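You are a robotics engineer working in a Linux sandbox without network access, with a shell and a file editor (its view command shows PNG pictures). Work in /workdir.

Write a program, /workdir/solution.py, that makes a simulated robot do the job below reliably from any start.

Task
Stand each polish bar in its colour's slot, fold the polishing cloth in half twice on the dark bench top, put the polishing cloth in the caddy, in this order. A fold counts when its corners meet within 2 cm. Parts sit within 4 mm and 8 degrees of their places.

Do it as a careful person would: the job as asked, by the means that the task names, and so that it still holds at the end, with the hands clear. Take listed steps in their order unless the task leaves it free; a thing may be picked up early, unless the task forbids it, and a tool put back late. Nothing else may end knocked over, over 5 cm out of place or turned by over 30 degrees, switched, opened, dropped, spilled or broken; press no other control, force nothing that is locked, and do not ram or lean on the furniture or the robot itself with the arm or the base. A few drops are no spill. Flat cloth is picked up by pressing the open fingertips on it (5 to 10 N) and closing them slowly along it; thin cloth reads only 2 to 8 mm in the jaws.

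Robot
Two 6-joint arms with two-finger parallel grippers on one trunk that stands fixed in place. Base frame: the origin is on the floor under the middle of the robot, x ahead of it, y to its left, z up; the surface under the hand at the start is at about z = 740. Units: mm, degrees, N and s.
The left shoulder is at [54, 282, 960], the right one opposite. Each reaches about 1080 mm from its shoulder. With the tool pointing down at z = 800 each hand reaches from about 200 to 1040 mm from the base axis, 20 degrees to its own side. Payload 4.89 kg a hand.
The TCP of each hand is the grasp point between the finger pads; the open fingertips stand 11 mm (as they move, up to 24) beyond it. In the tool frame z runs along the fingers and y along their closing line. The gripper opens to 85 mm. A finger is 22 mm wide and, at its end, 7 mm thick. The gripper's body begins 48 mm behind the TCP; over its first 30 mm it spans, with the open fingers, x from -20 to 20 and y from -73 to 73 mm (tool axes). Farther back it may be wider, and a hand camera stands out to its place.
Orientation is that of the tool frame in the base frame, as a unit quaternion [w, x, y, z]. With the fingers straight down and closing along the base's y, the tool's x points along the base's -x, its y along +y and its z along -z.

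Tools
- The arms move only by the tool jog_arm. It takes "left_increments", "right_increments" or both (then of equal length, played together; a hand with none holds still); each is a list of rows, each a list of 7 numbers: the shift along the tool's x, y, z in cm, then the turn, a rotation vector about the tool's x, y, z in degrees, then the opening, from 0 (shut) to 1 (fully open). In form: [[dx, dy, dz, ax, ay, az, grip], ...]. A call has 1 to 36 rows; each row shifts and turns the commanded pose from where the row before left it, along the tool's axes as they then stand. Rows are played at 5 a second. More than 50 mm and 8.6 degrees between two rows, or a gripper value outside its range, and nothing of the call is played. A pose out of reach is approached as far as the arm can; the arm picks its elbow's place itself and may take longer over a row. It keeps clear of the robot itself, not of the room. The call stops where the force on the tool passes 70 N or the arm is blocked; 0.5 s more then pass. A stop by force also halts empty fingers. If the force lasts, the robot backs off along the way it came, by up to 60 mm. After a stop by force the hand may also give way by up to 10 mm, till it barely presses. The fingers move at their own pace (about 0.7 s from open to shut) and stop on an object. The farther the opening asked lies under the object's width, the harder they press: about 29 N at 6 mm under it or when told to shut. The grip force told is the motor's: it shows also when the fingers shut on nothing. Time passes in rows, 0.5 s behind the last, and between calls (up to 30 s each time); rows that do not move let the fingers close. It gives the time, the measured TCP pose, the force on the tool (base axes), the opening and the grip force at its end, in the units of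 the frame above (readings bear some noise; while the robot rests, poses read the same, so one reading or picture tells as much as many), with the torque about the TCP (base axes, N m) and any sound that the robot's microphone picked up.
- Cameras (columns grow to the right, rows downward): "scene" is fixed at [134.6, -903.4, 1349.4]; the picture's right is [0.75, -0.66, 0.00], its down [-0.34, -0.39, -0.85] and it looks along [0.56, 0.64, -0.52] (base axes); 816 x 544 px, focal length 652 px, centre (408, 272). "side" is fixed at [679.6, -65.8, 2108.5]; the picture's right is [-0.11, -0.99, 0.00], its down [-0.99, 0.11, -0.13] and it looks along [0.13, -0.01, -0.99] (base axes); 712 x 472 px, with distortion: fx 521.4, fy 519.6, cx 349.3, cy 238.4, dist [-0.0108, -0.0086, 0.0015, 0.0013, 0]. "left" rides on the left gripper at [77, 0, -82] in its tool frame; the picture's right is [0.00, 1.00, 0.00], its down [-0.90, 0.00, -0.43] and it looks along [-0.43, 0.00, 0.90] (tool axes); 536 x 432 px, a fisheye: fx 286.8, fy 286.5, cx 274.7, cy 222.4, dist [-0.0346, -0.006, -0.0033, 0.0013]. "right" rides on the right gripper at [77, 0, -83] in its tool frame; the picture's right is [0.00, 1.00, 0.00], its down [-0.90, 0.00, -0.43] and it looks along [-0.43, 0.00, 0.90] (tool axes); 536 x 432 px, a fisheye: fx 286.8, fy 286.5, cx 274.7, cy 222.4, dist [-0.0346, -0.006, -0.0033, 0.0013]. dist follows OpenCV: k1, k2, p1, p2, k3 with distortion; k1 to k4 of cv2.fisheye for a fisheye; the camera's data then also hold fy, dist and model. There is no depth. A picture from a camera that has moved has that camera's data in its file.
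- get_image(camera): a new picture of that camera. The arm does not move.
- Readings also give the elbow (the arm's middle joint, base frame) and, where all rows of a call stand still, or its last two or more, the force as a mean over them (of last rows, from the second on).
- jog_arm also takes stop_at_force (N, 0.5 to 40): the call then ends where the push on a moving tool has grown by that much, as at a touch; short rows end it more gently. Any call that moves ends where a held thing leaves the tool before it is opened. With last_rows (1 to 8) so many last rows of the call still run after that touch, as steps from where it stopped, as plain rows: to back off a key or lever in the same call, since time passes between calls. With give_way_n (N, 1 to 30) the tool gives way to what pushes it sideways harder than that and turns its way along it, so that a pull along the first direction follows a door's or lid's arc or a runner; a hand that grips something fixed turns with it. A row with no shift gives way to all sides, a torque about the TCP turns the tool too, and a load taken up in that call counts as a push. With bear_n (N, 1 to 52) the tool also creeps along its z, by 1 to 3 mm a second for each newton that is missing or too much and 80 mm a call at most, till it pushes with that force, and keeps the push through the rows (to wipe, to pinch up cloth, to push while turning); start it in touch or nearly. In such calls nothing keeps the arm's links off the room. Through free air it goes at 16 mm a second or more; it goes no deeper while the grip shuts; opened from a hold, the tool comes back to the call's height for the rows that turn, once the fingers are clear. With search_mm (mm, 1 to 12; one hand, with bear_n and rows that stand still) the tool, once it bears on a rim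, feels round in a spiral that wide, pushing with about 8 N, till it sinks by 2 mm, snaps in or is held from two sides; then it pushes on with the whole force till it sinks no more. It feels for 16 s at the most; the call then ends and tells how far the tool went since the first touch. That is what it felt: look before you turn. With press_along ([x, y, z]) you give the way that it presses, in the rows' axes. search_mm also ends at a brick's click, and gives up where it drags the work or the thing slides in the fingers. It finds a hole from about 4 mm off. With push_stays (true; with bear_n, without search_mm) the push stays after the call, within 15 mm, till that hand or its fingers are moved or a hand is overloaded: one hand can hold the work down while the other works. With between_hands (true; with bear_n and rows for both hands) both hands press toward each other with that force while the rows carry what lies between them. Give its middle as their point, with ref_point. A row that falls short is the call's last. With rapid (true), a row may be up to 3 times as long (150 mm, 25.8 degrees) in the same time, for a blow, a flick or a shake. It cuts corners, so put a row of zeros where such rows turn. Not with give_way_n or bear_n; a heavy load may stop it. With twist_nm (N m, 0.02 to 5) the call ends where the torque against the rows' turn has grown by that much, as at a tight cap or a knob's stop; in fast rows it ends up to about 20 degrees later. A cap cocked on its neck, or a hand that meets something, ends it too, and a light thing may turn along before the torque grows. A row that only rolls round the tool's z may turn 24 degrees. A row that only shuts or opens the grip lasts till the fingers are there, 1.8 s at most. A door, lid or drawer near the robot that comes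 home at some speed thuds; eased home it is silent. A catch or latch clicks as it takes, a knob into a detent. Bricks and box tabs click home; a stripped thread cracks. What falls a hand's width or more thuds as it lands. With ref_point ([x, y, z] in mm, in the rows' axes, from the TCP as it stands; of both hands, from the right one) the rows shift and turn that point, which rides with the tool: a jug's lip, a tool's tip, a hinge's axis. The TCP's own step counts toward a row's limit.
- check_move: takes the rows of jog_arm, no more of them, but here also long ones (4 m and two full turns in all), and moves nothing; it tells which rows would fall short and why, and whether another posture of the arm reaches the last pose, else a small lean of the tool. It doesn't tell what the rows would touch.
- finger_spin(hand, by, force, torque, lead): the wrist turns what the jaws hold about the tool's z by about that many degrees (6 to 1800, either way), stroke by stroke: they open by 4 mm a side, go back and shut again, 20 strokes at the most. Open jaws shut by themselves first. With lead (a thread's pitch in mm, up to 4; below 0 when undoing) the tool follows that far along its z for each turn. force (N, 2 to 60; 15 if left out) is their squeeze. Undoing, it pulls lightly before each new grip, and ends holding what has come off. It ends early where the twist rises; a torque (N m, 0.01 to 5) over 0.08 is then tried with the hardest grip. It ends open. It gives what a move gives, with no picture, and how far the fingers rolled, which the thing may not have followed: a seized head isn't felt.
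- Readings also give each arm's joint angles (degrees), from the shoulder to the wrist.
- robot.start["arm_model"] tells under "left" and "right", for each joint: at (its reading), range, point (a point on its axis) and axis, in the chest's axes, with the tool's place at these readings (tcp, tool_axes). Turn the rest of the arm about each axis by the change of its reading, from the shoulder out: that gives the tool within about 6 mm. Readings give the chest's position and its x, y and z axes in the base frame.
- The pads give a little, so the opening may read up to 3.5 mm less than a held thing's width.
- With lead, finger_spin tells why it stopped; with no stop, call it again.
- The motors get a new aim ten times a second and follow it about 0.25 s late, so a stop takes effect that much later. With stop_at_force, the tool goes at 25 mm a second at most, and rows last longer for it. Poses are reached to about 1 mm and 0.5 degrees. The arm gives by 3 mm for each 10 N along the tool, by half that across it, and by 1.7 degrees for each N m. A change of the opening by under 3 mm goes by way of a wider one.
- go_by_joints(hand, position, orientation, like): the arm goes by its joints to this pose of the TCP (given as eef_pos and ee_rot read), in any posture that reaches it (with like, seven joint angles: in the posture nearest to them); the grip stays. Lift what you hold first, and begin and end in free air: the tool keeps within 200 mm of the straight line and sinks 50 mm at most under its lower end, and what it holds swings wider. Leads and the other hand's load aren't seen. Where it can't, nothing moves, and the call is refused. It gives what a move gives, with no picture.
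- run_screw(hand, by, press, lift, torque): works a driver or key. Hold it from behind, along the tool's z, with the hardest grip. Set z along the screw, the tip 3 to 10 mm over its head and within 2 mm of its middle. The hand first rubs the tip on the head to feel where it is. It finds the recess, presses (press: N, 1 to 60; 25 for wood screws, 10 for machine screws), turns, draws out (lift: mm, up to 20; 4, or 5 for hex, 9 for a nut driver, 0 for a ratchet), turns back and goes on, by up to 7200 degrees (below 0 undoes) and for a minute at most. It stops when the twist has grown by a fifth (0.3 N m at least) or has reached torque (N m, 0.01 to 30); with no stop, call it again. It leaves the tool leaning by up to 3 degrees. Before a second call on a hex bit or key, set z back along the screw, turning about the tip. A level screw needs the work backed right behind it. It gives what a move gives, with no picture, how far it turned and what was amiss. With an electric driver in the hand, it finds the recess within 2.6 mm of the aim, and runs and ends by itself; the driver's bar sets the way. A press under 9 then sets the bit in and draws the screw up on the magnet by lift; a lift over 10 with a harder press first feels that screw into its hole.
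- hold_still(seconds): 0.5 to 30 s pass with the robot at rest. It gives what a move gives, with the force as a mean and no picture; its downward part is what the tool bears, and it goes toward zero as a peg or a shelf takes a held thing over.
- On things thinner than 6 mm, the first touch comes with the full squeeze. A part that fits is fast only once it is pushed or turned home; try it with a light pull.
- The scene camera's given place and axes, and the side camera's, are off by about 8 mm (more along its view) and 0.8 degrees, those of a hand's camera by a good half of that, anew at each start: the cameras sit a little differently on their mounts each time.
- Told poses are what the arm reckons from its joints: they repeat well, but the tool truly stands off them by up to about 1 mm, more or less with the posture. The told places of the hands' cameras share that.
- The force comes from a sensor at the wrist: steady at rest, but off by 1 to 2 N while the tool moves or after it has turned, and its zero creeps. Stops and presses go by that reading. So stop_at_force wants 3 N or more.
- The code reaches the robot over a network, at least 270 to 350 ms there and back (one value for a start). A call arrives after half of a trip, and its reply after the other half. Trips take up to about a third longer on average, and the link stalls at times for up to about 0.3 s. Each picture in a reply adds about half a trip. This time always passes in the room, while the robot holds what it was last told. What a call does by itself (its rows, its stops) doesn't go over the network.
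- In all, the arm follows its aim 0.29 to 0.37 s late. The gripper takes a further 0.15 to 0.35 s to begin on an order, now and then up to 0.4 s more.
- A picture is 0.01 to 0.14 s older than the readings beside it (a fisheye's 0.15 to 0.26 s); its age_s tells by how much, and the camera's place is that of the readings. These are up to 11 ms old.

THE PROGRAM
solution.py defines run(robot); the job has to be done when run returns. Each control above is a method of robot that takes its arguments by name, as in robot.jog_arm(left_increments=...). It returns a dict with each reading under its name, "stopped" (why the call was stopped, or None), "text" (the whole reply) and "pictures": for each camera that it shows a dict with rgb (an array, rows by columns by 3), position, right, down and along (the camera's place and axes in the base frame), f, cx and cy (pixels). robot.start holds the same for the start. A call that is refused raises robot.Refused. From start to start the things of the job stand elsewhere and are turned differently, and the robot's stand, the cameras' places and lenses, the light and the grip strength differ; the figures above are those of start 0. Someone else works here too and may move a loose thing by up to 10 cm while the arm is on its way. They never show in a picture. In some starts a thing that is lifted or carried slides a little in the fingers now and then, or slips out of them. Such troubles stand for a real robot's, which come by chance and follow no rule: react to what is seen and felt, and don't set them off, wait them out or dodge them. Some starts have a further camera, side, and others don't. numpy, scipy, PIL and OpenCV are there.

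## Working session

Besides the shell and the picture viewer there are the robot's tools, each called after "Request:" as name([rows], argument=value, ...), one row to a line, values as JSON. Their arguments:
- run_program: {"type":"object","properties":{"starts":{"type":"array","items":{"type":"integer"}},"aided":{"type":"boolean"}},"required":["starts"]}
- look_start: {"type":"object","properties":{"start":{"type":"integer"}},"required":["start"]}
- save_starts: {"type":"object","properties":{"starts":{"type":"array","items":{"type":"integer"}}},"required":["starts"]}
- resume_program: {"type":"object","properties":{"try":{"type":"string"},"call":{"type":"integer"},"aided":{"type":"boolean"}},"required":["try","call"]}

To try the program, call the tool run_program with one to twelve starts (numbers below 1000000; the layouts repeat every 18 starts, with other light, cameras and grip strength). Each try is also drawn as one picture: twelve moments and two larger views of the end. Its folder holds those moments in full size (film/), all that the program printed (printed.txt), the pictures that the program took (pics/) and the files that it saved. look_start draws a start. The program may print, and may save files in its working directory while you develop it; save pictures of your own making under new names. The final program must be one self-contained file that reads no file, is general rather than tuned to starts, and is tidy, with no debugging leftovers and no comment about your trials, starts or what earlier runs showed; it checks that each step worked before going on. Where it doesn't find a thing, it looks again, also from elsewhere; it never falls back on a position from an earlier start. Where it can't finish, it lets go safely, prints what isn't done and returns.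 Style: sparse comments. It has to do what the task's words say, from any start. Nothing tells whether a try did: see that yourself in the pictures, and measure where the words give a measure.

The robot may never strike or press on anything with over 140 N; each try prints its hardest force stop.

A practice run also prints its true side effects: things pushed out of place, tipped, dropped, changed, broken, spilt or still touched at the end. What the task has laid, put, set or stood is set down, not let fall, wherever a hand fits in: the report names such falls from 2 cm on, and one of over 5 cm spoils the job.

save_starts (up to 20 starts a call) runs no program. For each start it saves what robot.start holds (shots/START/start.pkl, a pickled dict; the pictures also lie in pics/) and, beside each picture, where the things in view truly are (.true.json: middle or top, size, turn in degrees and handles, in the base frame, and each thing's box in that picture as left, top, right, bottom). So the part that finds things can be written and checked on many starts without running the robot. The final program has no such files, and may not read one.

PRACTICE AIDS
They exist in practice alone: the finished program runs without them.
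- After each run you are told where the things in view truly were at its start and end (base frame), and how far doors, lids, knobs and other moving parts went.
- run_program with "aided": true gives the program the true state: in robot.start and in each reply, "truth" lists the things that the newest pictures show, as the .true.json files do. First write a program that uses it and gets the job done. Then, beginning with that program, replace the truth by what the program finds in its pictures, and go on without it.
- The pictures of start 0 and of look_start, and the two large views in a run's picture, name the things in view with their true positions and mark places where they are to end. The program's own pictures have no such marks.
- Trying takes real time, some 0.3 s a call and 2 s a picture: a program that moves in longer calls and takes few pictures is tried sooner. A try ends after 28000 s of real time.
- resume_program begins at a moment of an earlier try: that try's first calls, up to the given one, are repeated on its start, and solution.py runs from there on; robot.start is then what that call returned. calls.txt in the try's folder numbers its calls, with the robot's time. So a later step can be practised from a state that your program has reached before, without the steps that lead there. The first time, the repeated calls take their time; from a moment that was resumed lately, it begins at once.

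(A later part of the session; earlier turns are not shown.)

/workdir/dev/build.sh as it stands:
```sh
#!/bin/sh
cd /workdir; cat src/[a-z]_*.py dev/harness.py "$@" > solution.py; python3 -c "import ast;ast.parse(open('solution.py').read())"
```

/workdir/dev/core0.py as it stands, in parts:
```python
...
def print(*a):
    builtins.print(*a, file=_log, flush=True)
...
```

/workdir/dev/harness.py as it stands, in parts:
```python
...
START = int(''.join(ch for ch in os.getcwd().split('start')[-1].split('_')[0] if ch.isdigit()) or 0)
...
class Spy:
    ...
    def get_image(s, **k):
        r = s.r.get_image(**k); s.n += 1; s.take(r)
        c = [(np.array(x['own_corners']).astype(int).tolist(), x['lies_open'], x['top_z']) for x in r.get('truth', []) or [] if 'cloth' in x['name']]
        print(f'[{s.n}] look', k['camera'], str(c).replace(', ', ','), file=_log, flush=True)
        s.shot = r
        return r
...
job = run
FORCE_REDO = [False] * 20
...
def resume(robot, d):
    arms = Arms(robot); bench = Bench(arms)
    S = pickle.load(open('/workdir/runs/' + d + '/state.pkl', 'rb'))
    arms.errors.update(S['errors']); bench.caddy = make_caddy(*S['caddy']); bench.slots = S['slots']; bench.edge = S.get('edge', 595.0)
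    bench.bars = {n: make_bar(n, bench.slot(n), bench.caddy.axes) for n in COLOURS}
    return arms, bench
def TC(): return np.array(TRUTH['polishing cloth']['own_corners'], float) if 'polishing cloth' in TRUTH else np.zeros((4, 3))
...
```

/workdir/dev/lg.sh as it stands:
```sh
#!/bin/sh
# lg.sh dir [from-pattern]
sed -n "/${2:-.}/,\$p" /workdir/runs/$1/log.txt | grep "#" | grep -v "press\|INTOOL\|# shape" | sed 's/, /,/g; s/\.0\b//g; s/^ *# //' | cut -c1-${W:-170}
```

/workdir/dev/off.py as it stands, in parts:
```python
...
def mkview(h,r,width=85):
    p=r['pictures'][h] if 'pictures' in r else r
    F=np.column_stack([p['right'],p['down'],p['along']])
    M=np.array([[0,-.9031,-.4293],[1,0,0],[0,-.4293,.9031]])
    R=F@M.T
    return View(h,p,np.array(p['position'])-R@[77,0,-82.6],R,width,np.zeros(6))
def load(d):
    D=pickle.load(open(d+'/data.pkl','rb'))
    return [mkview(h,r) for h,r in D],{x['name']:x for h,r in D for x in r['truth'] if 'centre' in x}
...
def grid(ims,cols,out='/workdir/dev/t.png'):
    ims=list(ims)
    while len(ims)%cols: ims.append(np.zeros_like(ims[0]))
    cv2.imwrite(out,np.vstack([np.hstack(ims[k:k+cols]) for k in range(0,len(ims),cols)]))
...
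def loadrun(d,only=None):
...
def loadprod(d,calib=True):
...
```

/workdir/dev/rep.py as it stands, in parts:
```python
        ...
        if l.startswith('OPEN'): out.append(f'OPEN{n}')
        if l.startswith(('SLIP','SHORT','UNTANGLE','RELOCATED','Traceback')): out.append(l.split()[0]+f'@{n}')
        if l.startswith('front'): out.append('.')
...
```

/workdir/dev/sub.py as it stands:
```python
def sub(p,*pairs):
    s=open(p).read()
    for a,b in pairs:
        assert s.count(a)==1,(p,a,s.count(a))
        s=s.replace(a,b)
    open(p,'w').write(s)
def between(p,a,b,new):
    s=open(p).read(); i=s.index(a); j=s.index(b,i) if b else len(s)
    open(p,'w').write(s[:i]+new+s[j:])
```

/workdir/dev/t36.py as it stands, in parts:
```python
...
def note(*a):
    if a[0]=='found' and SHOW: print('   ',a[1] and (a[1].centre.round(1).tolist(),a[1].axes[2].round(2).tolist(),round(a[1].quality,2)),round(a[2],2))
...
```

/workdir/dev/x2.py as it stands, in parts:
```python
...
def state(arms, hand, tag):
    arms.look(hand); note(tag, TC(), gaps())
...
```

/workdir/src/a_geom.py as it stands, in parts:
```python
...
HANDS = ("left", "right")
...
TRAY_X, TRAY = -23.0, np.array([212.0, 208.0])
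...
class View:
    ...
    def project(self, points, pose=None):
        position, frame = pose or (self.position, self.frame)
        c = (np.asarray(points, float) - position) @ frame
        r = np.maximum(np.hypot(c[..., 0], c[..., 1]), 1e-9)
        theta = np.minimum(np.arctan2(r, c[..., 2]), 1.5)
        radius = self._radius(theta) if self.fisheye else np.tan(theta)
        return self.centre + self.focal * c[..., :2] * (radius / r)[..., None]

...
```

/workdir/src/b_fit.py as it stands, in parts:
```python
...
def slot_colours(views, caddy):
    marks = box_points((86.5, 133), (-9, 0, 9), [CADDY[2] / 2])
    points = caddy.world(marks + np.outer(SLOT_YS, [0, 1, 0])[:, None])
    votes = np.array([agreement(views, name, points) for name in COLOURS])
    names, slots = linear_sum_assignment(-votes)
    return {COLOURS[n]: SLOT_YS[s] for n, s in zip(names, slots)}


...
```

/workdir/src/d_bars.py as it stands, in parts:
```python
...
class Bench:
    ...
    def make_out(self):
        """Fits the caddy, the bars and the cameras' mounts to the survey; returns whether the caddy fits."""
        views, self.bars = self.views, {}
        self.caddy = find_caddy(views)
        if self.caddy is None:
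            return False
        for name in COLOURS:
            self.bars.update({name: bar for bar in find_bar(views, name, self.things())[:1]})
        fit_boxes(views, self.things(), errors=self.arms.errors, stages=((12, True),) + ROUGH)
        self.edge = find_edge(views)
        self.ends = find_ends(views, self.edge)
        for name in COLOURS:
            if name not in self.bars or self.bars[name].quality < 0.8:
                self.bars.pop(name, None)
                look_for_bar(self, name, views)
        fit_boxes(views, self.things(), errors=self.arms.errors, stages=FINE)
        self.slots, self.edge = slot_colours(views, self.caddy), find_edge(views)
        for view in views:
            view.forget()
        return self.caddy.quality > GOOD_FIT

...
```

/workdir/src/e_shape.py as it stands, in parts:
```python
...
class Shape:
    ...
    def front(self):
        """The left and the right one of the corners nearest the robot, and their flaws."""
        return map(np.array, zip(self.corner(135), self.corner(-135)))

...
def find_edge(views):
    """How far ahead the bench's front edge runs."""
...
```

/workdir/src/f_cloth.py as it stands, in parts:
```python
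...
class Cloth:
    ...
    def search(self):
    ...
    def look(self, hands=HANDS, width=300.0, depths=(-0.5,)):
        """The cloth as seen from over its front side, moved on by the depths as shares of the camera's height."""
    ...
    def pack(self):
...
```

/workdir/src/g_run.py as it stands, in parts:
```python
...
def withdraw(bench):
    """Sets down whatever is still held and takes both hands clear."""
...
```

```bash
cd /workdir; cat > dev/t37.py <<'E'
exec(open('/workdir/dev/off.py').read())
V,b=loadprod('029_start2021')
pickle.dump(dict(errors=b.arms.errors, edge=b.edge, caddy=(b.caddy.centre, b.caddy.yaw), slots=b.slots), open('/workdir/runs/029_start2021/state.pkl', 'wb'))
print(b.edge,b.caddy.centre,b.caddy.yaw,b.slots)
print(len(V), list(V)[-60:])
for n in list(V)[-60:]: print(n,V[n].hand,V[n].tcp.round())
E
python3 dev/t37.py 2>&1 | tail -64; grep -c get_image runs/029_start2021/calls.txt; head -354 runs/029_start2021/calls.txt | grep -c get_image; cat dev/t33.py
```

```text
596.0 [ 844.63885564 -320.67454314  758.        ] 0.014416453178763854 {'black': np.float64(87.5), 'brown': np.float64(52.5), 'white': np.float64(17.5), 'green': np.float64(-17.5), 'blue': np.float64(-52.5), 'red': np.float64(-87.5)}
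106 [219, 221, 224, 231, 242, 244, 252, 267, 275, 290, 297, 305, 320, 327, 343, 350, 365, 370, 371, 379, 380, 387, 388, 397, 398, 404, 406, 407, 414, 415, 423, 424, 432, 433, 440, 441, 443, 444, 451, 452, 459, 460, 468, 469, 477, 478, 485, 486, 488, 489, 497, 498, 500, 501, 503, 505, 506, 514, 515, 529]
219 right [ 953. -408.  925.]
221 right [ 820. -320.  966.]
224 left [ 668.  322. 1099.]
231 left [ 380.  227. 1098.]
242 right [ 488.   28. 1097.]
244 right [ 579.  114. 1098.]
252 right [ 380.  112. 1098.]
267 left [ 414.   49. 1099.]
275 left [ 379.   38. 1099.]
290 right [ 415.   32. 1100.]
297 right [ 376.   -2. 1098.]
305 right [ 381.  -23. 1098.]
320 left [ 414.   27. 1100.]
327 left [ 372.   -9. 1099.]
343 right [ 414.   96. 1099.]
350 right [ 380.  139. 1098.]
365 left [ 416.   12. 1102.]
370 left [498. 159. 980.]
371 right [502. -38. 980.]
379 left [417. 159. 979.]
380 right [417. -38. 979.]
387 left [446. 167. 980.]
388 right [446. -27. 978.]
397 left [798. 155. 897.]
398 right [799. -99. 895.]
404 left [ 414.   14. 1098.]
406 left [485. 111. 978.]
407 right [489. -83. 977.]
414 left [442. 134. 980.]
415 right [443. -60. 978.]
423 left [444. 130. 980.]
424 right [445. -64. 977.]
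432 left [797. 166. 897.]
433 right [ 798. -100.  896.]
440 left [613. 108. 980.]
441 right [614. -73. 979.]
443 left [779. 108. 980.]
444 right [780. -74. 979.]
451 left [472.  90. 978.]
452 right [473. -91. 978.]
459 left [448.  90. 979.]
460 right [449. -90. 979.]
468 left [442.  89. 979.]
469 right [442. -92. 977.]
477 left [778.  71. 881.]
478 right [779. -70. 881.]
485 left [623.  96. 980.]
486 right [623. -87. 978.]
488 left [772.  95. 980.]
489 right [773. -86. 978.]
497 left [636.  94. 979.]
498 right [636. -87. 978.]
500 left [785.  95. 980.]
501 right [785. -87. 979.]
503 right [ 820. -321.  966.]
505 left [507.  93. 978.]
506 right [508. -87. 978.]
514 left [446.  94. 978.]
515 right [446. -88. 979.]
529 right [ 820. -321.  966.]
106
72
exec(open('/workdir/dev/off.py').read())
V,b=loadprod(sys.argv[1]); ims=[]
for n in map(int,sys.argv[2:]):
    v=V[n]; v.clear[:]=1
    sh=Shape([v],Plan((b.edge-60,-400),(b.edge+420,600),3)); c=sh.centre
    plan=Plan(c-190,c+190,0.85); im=v.sample(v.rgb,v.project(plan.points(742)))[::-1,::-1,::-1].copy()
    im=np.clip((im.astype(float)-60)*1.3,0,255).astype(np.uint8)
    cv2.putText(im,str(n),(3,16),0,.6,(255,255,255),2); ims.append(im)
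grid(ims,4)
```

```bash
cd /workdir; python3 - <<'E'
import sys; sys.path.insert(0,'dev')
from sub import *
sub('src/d_bars.py',("self.slots, self.edge = slot_colours(views, self.caddy), find_edge(views)","self.slots = slot_colours(views, self.caddy)"),
("""        self.edge = find_edge(views)
        self.ends""","""        self.edge = find_edge(views)
        self.ends"""))
E
grep -n "find_edge" src/*.py; grep -h "EDGE" runs/030_*/log.txt runs/028_*/log.txt | head -20
```

```text
src/d_bars.py:57:        self.edge = find_edge(views)
src/e_shape.py:86:def find_edge(views):
   # EDGE 596.00
   # EDGE 596.00
   # EDGE 595.00
   # EDGE 646.00
   # EDGE 595.50
   # EDGE 595.50
```

```bash
cd /workdir; cat > dev/t38.py <<'E'
exec(open('/workdir/dev/off.py').read())
for s in range(2016,2024):
    out=[]
    for p in sorted(glob.glob(f'/workdir/runs/029_start{s}/pics/*.png')):
        n,h=os.path.basename(p)[:-4].split('_')
        if h in HANDS and int(n) and len(out)<12:
            pic=json.load(open(p[:-4]+'.json')); pic['rgb']=cv2.imread(p)[...,::-1]
            out.append(mkview(h,pic))
    class A: errors={h:np.zeros(6) for h in HANDS}
    b=Bench(A); b.views=out; b.make_out()
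    print(s,b.edge,find_edge(out),b.ends,len(b.bars),flush=True)
E
time python3 dev/t38.py
```

```text
2016 595.0 595.0 [-640.  560.] 6
2017 595.5 595.5 [-690.  510.] 6
2018 595.0 595.0 [-690.  500.] 6
2019 594.0 595.0 [-690.  510.] 6
2020 595.0 595.0 [-640.  550.] 6
2021 596.0 596.0 [-600.  600.] 6
2022 595.5 595.5 [-590.  600.] 6
2023 645.0 645.0 [-690.  500.] 6
real	1m38.238s
user	1m26.831s
sys	0m0.623s
```

```bash
cd /workdir; cat > dev/m12.py <<'E'
_present=Cloth.present; _brush=Cloth.brush; FORCED=[START in (2024,2027,2029)]
def brush(self,corners,flaws):
    note('BRUSH',corners,flaws,TC()); _brush(self,corners,flaws)
Cloth.brush=brush
def present(self,width,length,*a):
    if FORCED[0] and width>220:
        corners,flaws=self.look(width=width).front()
        if corners[flaws.argmax(),0]>self.edge and flaws.max()<35:
            FORCED[0]=False; self.brush(corners,flaws)
    return _present(self,width,length,*a)
Cloth.present=present
if START in (2025,): FORCE_REDO[-1]=FORCE_REDO[-2]=True
def main(robot):
    if robot.start['time']>100:
        arms,bench=resume(robot,'029_start2021')
        c=Cloth(bench); c.near=np.array([621.,30]); c.pack(); withdraw(bench)
    else: job(robot)
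E
sed -i "s/if l.startswith(('SLIP',/if l.startswith(('BRUSH','NUDGED','SLIP',/" dev/rep.py
sh dev/build.sh dev/m12.py
```

```text
(no output)
```

Request:
resume_program(try="029_start2021", call=353, aided=true)

```text
start 2021: the program ran to its end; ended at 1097 s after 155 calls; force stops 0; side effects: none; picture: runs/031_start2021/film.png
truly, at the start (base frame, mm): black polish bar middle [883.0, -148.0, 777.0], turned -102.0 degrees; brown polish bar middle [898.0, 139.0, 777.0], turned -57.0 degrees; white polish bar middle [674.0, -477.0, 777.0], turned 108.0 degrees; green polish bar middle [681.0, 137.0, 777.0], turned 131.0 degrees; blue polish bar middle [860.0, 80.0, 777.0], turned 168.0 degrees; red polish bar middle [673.0, 15.0, 777.0], turned 43.0 degrees; polishing cloth middle [945.0, 347.0, 759.0], its own corners [[850.0, 388.0, 745.0], [921.0, 354.0, 741.0], [929.0, 275.0, 755.0], [1031.0, 448.0, 741.0]], 27% lying open; dark bench top top [945.0, 10.0, 740.0], turned -90.0 degrees; caddy top [821.0, -320.0, 748.0], turned -90.0 degrees; caddy middle [844.0, -320.0, 758.0], turned -90.0 degrees
truly, at the end (base frame, mm): black polish bar middle [954.0, -234.0, 785.0], turned -90.0 degrees; brown polish bar middle [952.0, -268.0, 785.0], turned 91.0 degrees; white polish bar middle [953.0, -303.0, 785.0], turned 91.0 degrees; green polish bar middle [953.0, -339.0, 785.0], turned 90.0 degrees; blue polish bar middle [952.0, -373.0, 785.0], turned 90.0 degrees; red polish bar middle [952.0, -408.0, 785.0], turned -90.0 degrees; polishing cloth middle [824.0, -324.0, 752.0], its own corners [[899.0, -245.0, 758.0], [902.0, -253.0, 751.0], [902.0, -255.0, 749.0], [893.0, -253.0, 768.0]], 26% lying open; dark bench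 top top [945.0, 10.0, 740.0], turned -90.0 degrees; caddy top [820.0, -320.0, 748.0], turned -90.0 degrees; caddy middle [843.0, -320.0, 758.0], turned -90.0 degrees
```

```bash
cd /workdir; ls runs | tail -3
```

```text
030_start3004
030_start3005
031_start2021
```

```bash
cd /workdir; python3 dev/rep.py 031; W=260 sh dev/lg.sh 031_start2021 | head -40; ls runs/031_start2021; python3 - <<'E'
import cv2,glob,numpy as np
f=sorted(glob.glob('/workdir/runs/031_start2021/shape_*.png'))[:12]
ims=[cv2.imread(p) for p in f]
while len(ims)%4: ims.append(ims[0]*0)
cv2.imwrite('/workdir/dev/t.png',np.vstack([np.hstack(ims[k:k+4]) for k in range(0,len(ims),4)]))
E
```

```text
2021 n=155 OPEN2 . BRUSH@5 . BRUSH@13 .... e2/3 C(4.4,2.6 0.97 g14) ... e3/4 C(2.2,3.2 0.96 g17) slip@121 C(-0.2,5.6 0.95 g17) .. TRAY-14.5 C(-1.3,6.0 0.96 g21)
OPEN 2 [[970,-117,741],[955,171,747],[618,160,741],[648,-126,749]] None
front [[619.9,157.9],[640.2,-137.8]] [0.4,11.4] [[970,-117,741],[955,171,747],[618,160,741],[648,-126,749]]
BRUSH [[619.9,157.9],[640.2,-137.8]] [0.4,11.4] [[970,-117,741],[955,171,747],[618,160,741],[648,-126,749]]
front [[613.6,133],[632.9,-143.1]] [1.1,15.1] [[944,-131,741],[946,161,748],[612,134,741],[636,-137,752]]
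BRUSH [[613.6,133],[632.9,-143.1]] [1.1,15.1] [[944,-131,741],[946,161,748],[612,134,741],[636,-137,752]]
front [[573.5,88],[592.2,-200.4]] [0.6,13.1] [[907,-170,741],[905,121,748],[574,90,737],[597,-193,753]]
front [[584,180.8],[567,-113.1]] [2.1,4.9] [[879,-153,741],[914,122,747],[585,180,741],[570,-106,731]]
front [[590.9,177.7],[579,-117.8]] [1.1,12.3] [[902,-136,743],[925,133,747],[591,178,741],[584,-113,750]]
front [[582.3,181.1],[578.1,-115.2]] [1.3,11.9] [[899,-131,741],[916,141,747],[583,181,739],[583,-110,750]]
offsets [[8.3,-18.2],[12.6,19.7]]
ends [[603.5,168.5],[611.6,-120]] [2.5,3] 296.38 288.53 [[618,-123,746],[605,170,741],[799,183,885],[800,-112,888]]
FOLD1 62
CHECK [170.4,298.6] [4.4,2.6] 0.97 01:294 02:296 03:14 12:4 13:292 23:294 [[611,-124,743],[602,170,741],[600,172,744],[616,-121,756]]
front [[603.5,83],[604.5,-80.1]] [2.8,5.3] [[602,83,743],[899,85,741],[902,86,743],[607,81,755]]
front [[580.5,86],[577.9,-79.3]] [3.3,4] [[580,86,743],[879,84,741],[880,84,743],[585,83,754]]
front [[578.7,86.2],[577.5,-78.6]] [2.8,1.3] [[577,86,743],[876,85,741],[878,86,743],[582,83,754]]
offsets [[12.9,-18.8],[13.3,19.5]]
ends [[620.1,78.5],[619.4,-86.5]] [2.9,3.6] 164.80 165.00 [[779,81,875],[626,79,749],[623,80,742],[780,82,872]]
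FOLD2 109 (164.80424387726552,298.6158447265625)
CHECK [151.5,168] [2.2,3.2] 0.96 01:12 02:10 03:13 12:3 13:16 23:17 [[604,78,746],[615,80,743],[613,80,741],[610,75,757]]
CHECK [149.1,170.4] [-0.2,5.6] 0.95 01:11 02:12 03:12 12:2 13:15 23:17 [[787,-90,745],[776,-92,743],[776,-93,741],[782,-87,756]]
caddy wood[843.9,-321.1,758] yaw-0 q1.00 E[0.9,-1.1,0],-0,tilt0 wood[844.6,-320.7,758] yaw0 q0.00 E[1.6,-0.7,0],0,tilt0
front [[651,79.5],[644.4,-82.4]] [3.2,3.3] [[787,-90,745],[776,-92,743],[776,-93,741],[782,-87,756]]
front [[573.2,78.9],[574.5,-82.6]] [2,1.9] [[722,-85,745],[711,-87,743],[712,-88,741],[716,-82,757]]
caddy wood[843.9,-320.8,758] yaw0 q1.00 E[0.9,-0.8,0],0,tilt0 wood[843.9,-321.1,758] yaw-0 q1.00 E[0.9,-1.1,0],-0,tilt0
IN TRAY -14.54 [[899,-245,758],[902,-253,751],[902,-255,749],[893,-253,768]] 01:11 02:14 03:14 12:3 13:19 23:21
CHECK [148,170.8] [-1.3,6] 0.96 01:11 02:14 03:14 12:3 13:19 23:21 [[899,-245,758],[902,-253,751],[902,-255,749],[893,-253,768]]
calls.txt
film
film.png
log.txt
pics
printed.txt
shape_0002.png
shape_0005.png
shape_0013.png
shape_0021.png
shape_0029.png
shape_0037.png
shape_0045.png
shape_0056.png
shape_0068.png
shape_0076.png
shape_0084.png
shape_0092.png
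shape_0103.png
shape_0115.png
shape_0127.png
shape_0132.png
shape_0140.png
solution.py
views.pkl
```

View /workdir/dev/t.png

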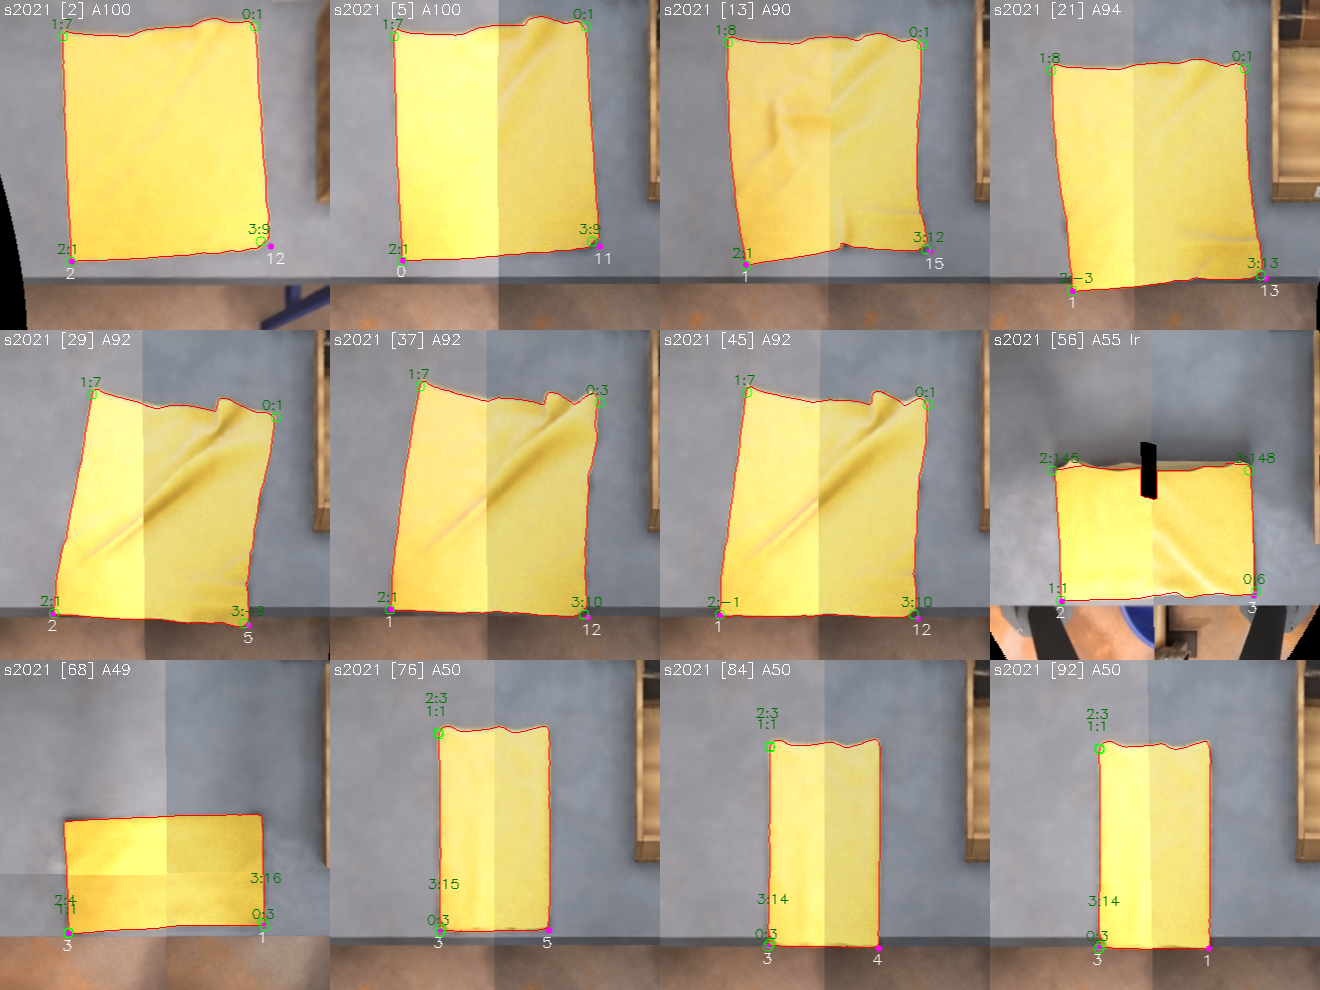

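```bash
cd /workdir; grep -n "look\|INTOOL" runs/031_start2021/log.txt | sed -n 1,32p | cut -c1-170; cat > dev/t39.py <<'E'
exec(open('/workdir/dev/off.py').read())
V=loadrun('/workdir/runs/031_start2021',only=range(0,75)); ims=[]
for n,v in V.items():
    if v.hand!='right' or 'polishing cloth' not in v.truth: continue
    c=np.array(v.truth['polishing cloth']['own_corners'][3],float); p=v.project(c)
    im=cv2.getRectSubPix(v.rgb,(90,90),tuple(map(float,p)))[...,::-1]
    im=cv2.resize(im,None,fx=3.6,fy=3.6,interpolation=cv2.INTER_CUBIC); cv2.circle(im,(162,162),3,(0,0,255),1)
    cv2.putText(im,f'{n} {c}',(3,16),0,.5,(255,255,255),1); ims.append(im)
grid(ims,4)
E
python3 dev/t39.py
```

```text
2:[2] look left [([[970,-117,741],[955,171,747],[618,160,741],[648,-126,749]],0.99,754.0)]
7:[4] look left [([[970,-117,741],[955,171,747],[618,160,741],[648,-126,749]],0.99,754.0)]
8:[5] look right [([[970,-117,741],[955,171,747],[618,160,741],[648,-126,749]],0.99,754.0)]
25:[12] look left [([[944,-131,741],[946,161,748],[612,134,741],[636,-137,752]],0.91,753.0)]
26:[13] look right [([[944,-131,741],[946,161,748],[612,134,741],[636,-137,752]],0.91,753.0)]
43:[20] look left [([[907,-170,741],[905,121,748],[574,90,737],[597,-193,753]],0.94,753.0)]
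44:[21] look right [([[907,-170,741],[905,121,748],[574,90,737],[597,-193,753]],0.94,753.0)]
60:[28] look left [([[879,-153,741],[914,122,747],[585,180,741],[570,-106,731]],0.89,761.0)]
61:[29] look right [([[879,-153,741],[914,122,747],[585,180,741],[570,-106,731]],0.89,761.0)]
77:[36] look left [([[902,-136,743],[925,133,747],[591,178,741],[584,-113,750]],0.91,760.0)]
78:[37] look right [([[902,-136,743],[925,133,747],[591,178,741],[584,-113,750]],0.91,760.0)]
94:[44] look left [([[899,-131,741],[916,141,747],[583,181,739],[583,-110,750]],0.91,760.0)]
95:[45] look right [([[899,-131,741],[916,141,747],[583,181,739],[583,-110,750]],0.91,760.0)]
106:[50] look left [([[899,-131,741],[916,141,747],[583,182,751],[580,-114,752]],0.92,760.0)]
107:   # INTOOL left 2 [15.7, 0.3, 8.6] 3 [-271.0, -0.3, 82.3] w 1.50
108:[51] look right [([[899,-131,741],[916,141,747],[583,182,750],[580,-114,752]],0.92,760.0)]
109:   # INTOOL right 3 [14.3, 0.0, 5.7] 2 [-271.2, -0.1, 83.9] w 1.50
117:[55] look left [([[618,-123,746],[605,170,741],[799,183,885],[800,-112,888]],0.6,888.0)]
118:[56] look right [([[618,-123,746],[605,170,741],[799,183,885],[800,-112,888]],0.6,888.0)]
123:[58] look left [([[615,-124,744],[605,170,741],[604,172,756],[613,-123,759]],0.51,759.0)]
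124:   # INTOOL left 2 [15.1, -0.1, 9.6] 1 [15.7, -11.8, 19.1] w 1.50
125:[59] look right [([[615,-124,744],[605,170,741],[604,172,756],[613,-123,759]],0.51,759.0)]
126:   # INTOOL right 3 [14.1, 0.4, 5.9] 0 [17.8, 11.5, 15.6] w 1.50
136:[64] look left [([[611,-124,743],[602,170,741],[600,172,744],[616,-121,756]],0.51,756.0)]
137:[65] look right [([[611,-124,743],[602,170,741],[600,172,744],[616,-121,756]],0.51,756.0)]
140:[67] look left [([[611,-124,743],[602,170,741],[600,172,744],[616,-121,756]],0.51,756.0)]
141:[68] look right [([[611,-124,743],[602,170,741],[600,172,744],[616,-121,756]],0.51,756.0)]
157:[75] look left [([[602,83,743],[899,85,741],[902,86,743],[607,81,755]],0.5,755.0)]
158:[76] look right [([[602,83,743],[899,85,741],[902,86,743],[607,81,755]],0.5,755.0)]
170:[83] look left [([[580,86,743],[879,84,741],[880,84,743],[585,83,754]],0.52,754.0)]
171:[84] look right [([[580,86,743],[879,84,741],[880,84,743],[585,83,754]],0.52,754.0)]
183:[91] look left [([[577,86,743],[876,85,741],[878,86,743],[582,83,754]],0.52,754.0)]
```

View /workdir/dev/t.png

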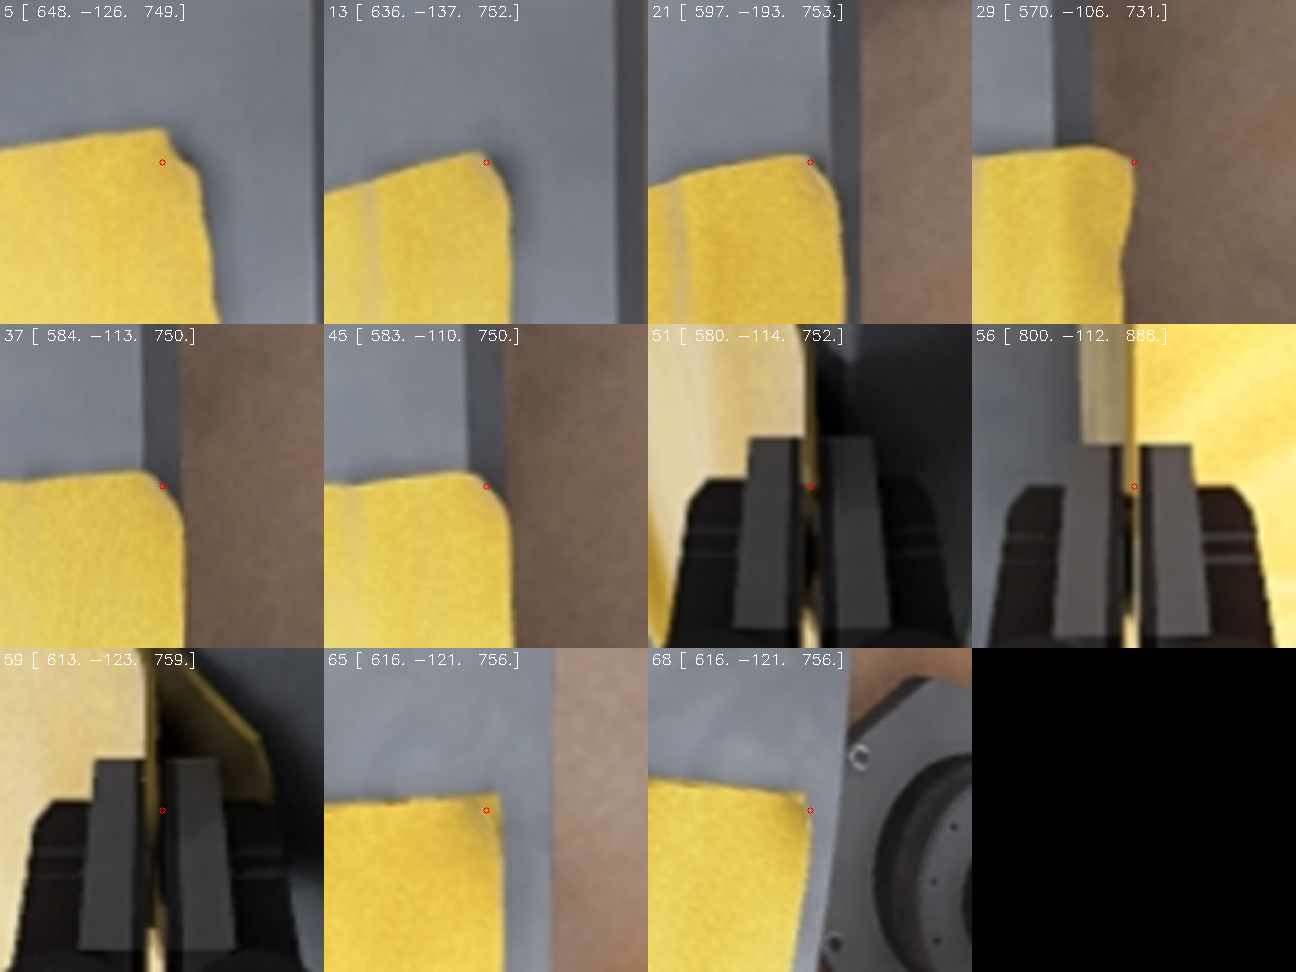

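```bash
cd /workdir; python3 - <<'E'
import glob,re,json,numpy as np,itertools
for d in sorted(glob.glob('runs/0[12]*_start*')):
    try: L=open(d+'/log.txt').read().split('\n')
    except: continue
    t=[l for l in L if 'IN TRAY' in l]
    if not t: continue
    m=re.search(r'(\[\[.*?\]\])',t[-1])
    if not m: continue
    C=np.array(json.loads(m[1])); g=max(np.linalg.norm(a-b) for a,b in itertools.combinations(C,2)); g2=max(np.linalg.norm((a-b)[:2]) for a,b in itertools.combinations(C,2))
    o=[l for l in L if '# OPEN' in l]; zs=[]
    for l in o:
        m=re.search(r'(\[\[.*?\]\])',l)
        if m: zs.append((np.array(json.loads(m[1]))[:,2]-740).astype(int).tolist())
    print(d[5:],round(g),round(g2),(C[:,2]-748).astype(int).tolist(),zs)
E
```

```text
018_start0 19 15 [1, 13, 5, 1] [[3, 3, 4, 22]]
018_start1 28 27 [1, 7, 5, 1] [[12, 5, 26, 4]]
018_start2 13 11 [1, 5, 9, 1] [[13, 1, 23, 1]]
018_start3 21 11 [1, 22, 17, 9] [[5, 6, 11, 2]]
018_start4 27 17 [6, 27, 21, 14] [[1, 19, 13, 1]]
018_start5 16 11 [1, 13, 1, 1] [[8, 9, 8, 21]]
018_start6 13 6 [1, 13, 5, 2] [[13, 6, 1, 6]]
019_start11 34 32 [12, 11, 4, 1] [[1, 8, 11, 1]]
019_start14 102 102 [1, 11, 3, 1] [[4, 4, 27, 1]]
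021_start12 11 10 [8, 1, 2, 4] [[2, 4, 5, 1]]
021_start13 17 11 [15, 1, 1, 3] [[10, 5, 2, 3]]
021_start16 18 18 [1, 4, 5, 5] [[5, 42, 1, 1]]
021_start7 11 11 [6, 5, 4, 1] [[1, 1, 6, 3]]
021_start9 11 11 [6, 1, 2, 4] [[-1, 4, 9, 1]]
022_start10 17 14 [1, 10, 7, 2] []
023_start10 10 6 [9, 1, 1, 3] []
024_start8 13 8 [13, 1, 1, 8] []
025_start1001 10 9 [9, 2, 2, 1] [[4, 12, 12, 1]]
025_start1005 19 17 [1, 9, 2, 1] [[8, 6, 1, 30]]
025_start1008 24 21 [1, 12, 8, 1] [[2, 2, 1, 2]]
025_start1009 13 8 [1, 11, 9, 2] [[10, 5, 11, 1]]
025_start1010 10 6 [1, 10, 8, 2] [[3, 4, 14, 1]]
025_start1011 12 8 [1, 9, 7, 2] [[0, 5, 11, 1]]
025_start1012 13 8 [2, 11, 11, 1] [[-3, 18, 5, 1], [1, 1, 3, 3]]
028_start1014 10 6 [2, 10, 8, 3] [[4, 5, 1, 1]]
028_start1015 12 5 [1, 12, 11, 8] [[4, 4, 6, 12]]
028_start1016 10 9 [1, 9, 7, 3] [[16, 6, 16, 1]]
028_start1017 11 9 [1, 7, 4, 2] [[14, 1, 2, 3]]
028_start1020 14 11 [1, 10, 7, 3] [[1, 6, 14, 1]]
028_start1022 9 7 [1, 8, 4, 2] [[14, 4, 11, 1]]
028_start1024 9 6 [1, 9, 7, 3] [[8, 6, 33, 1]]
```

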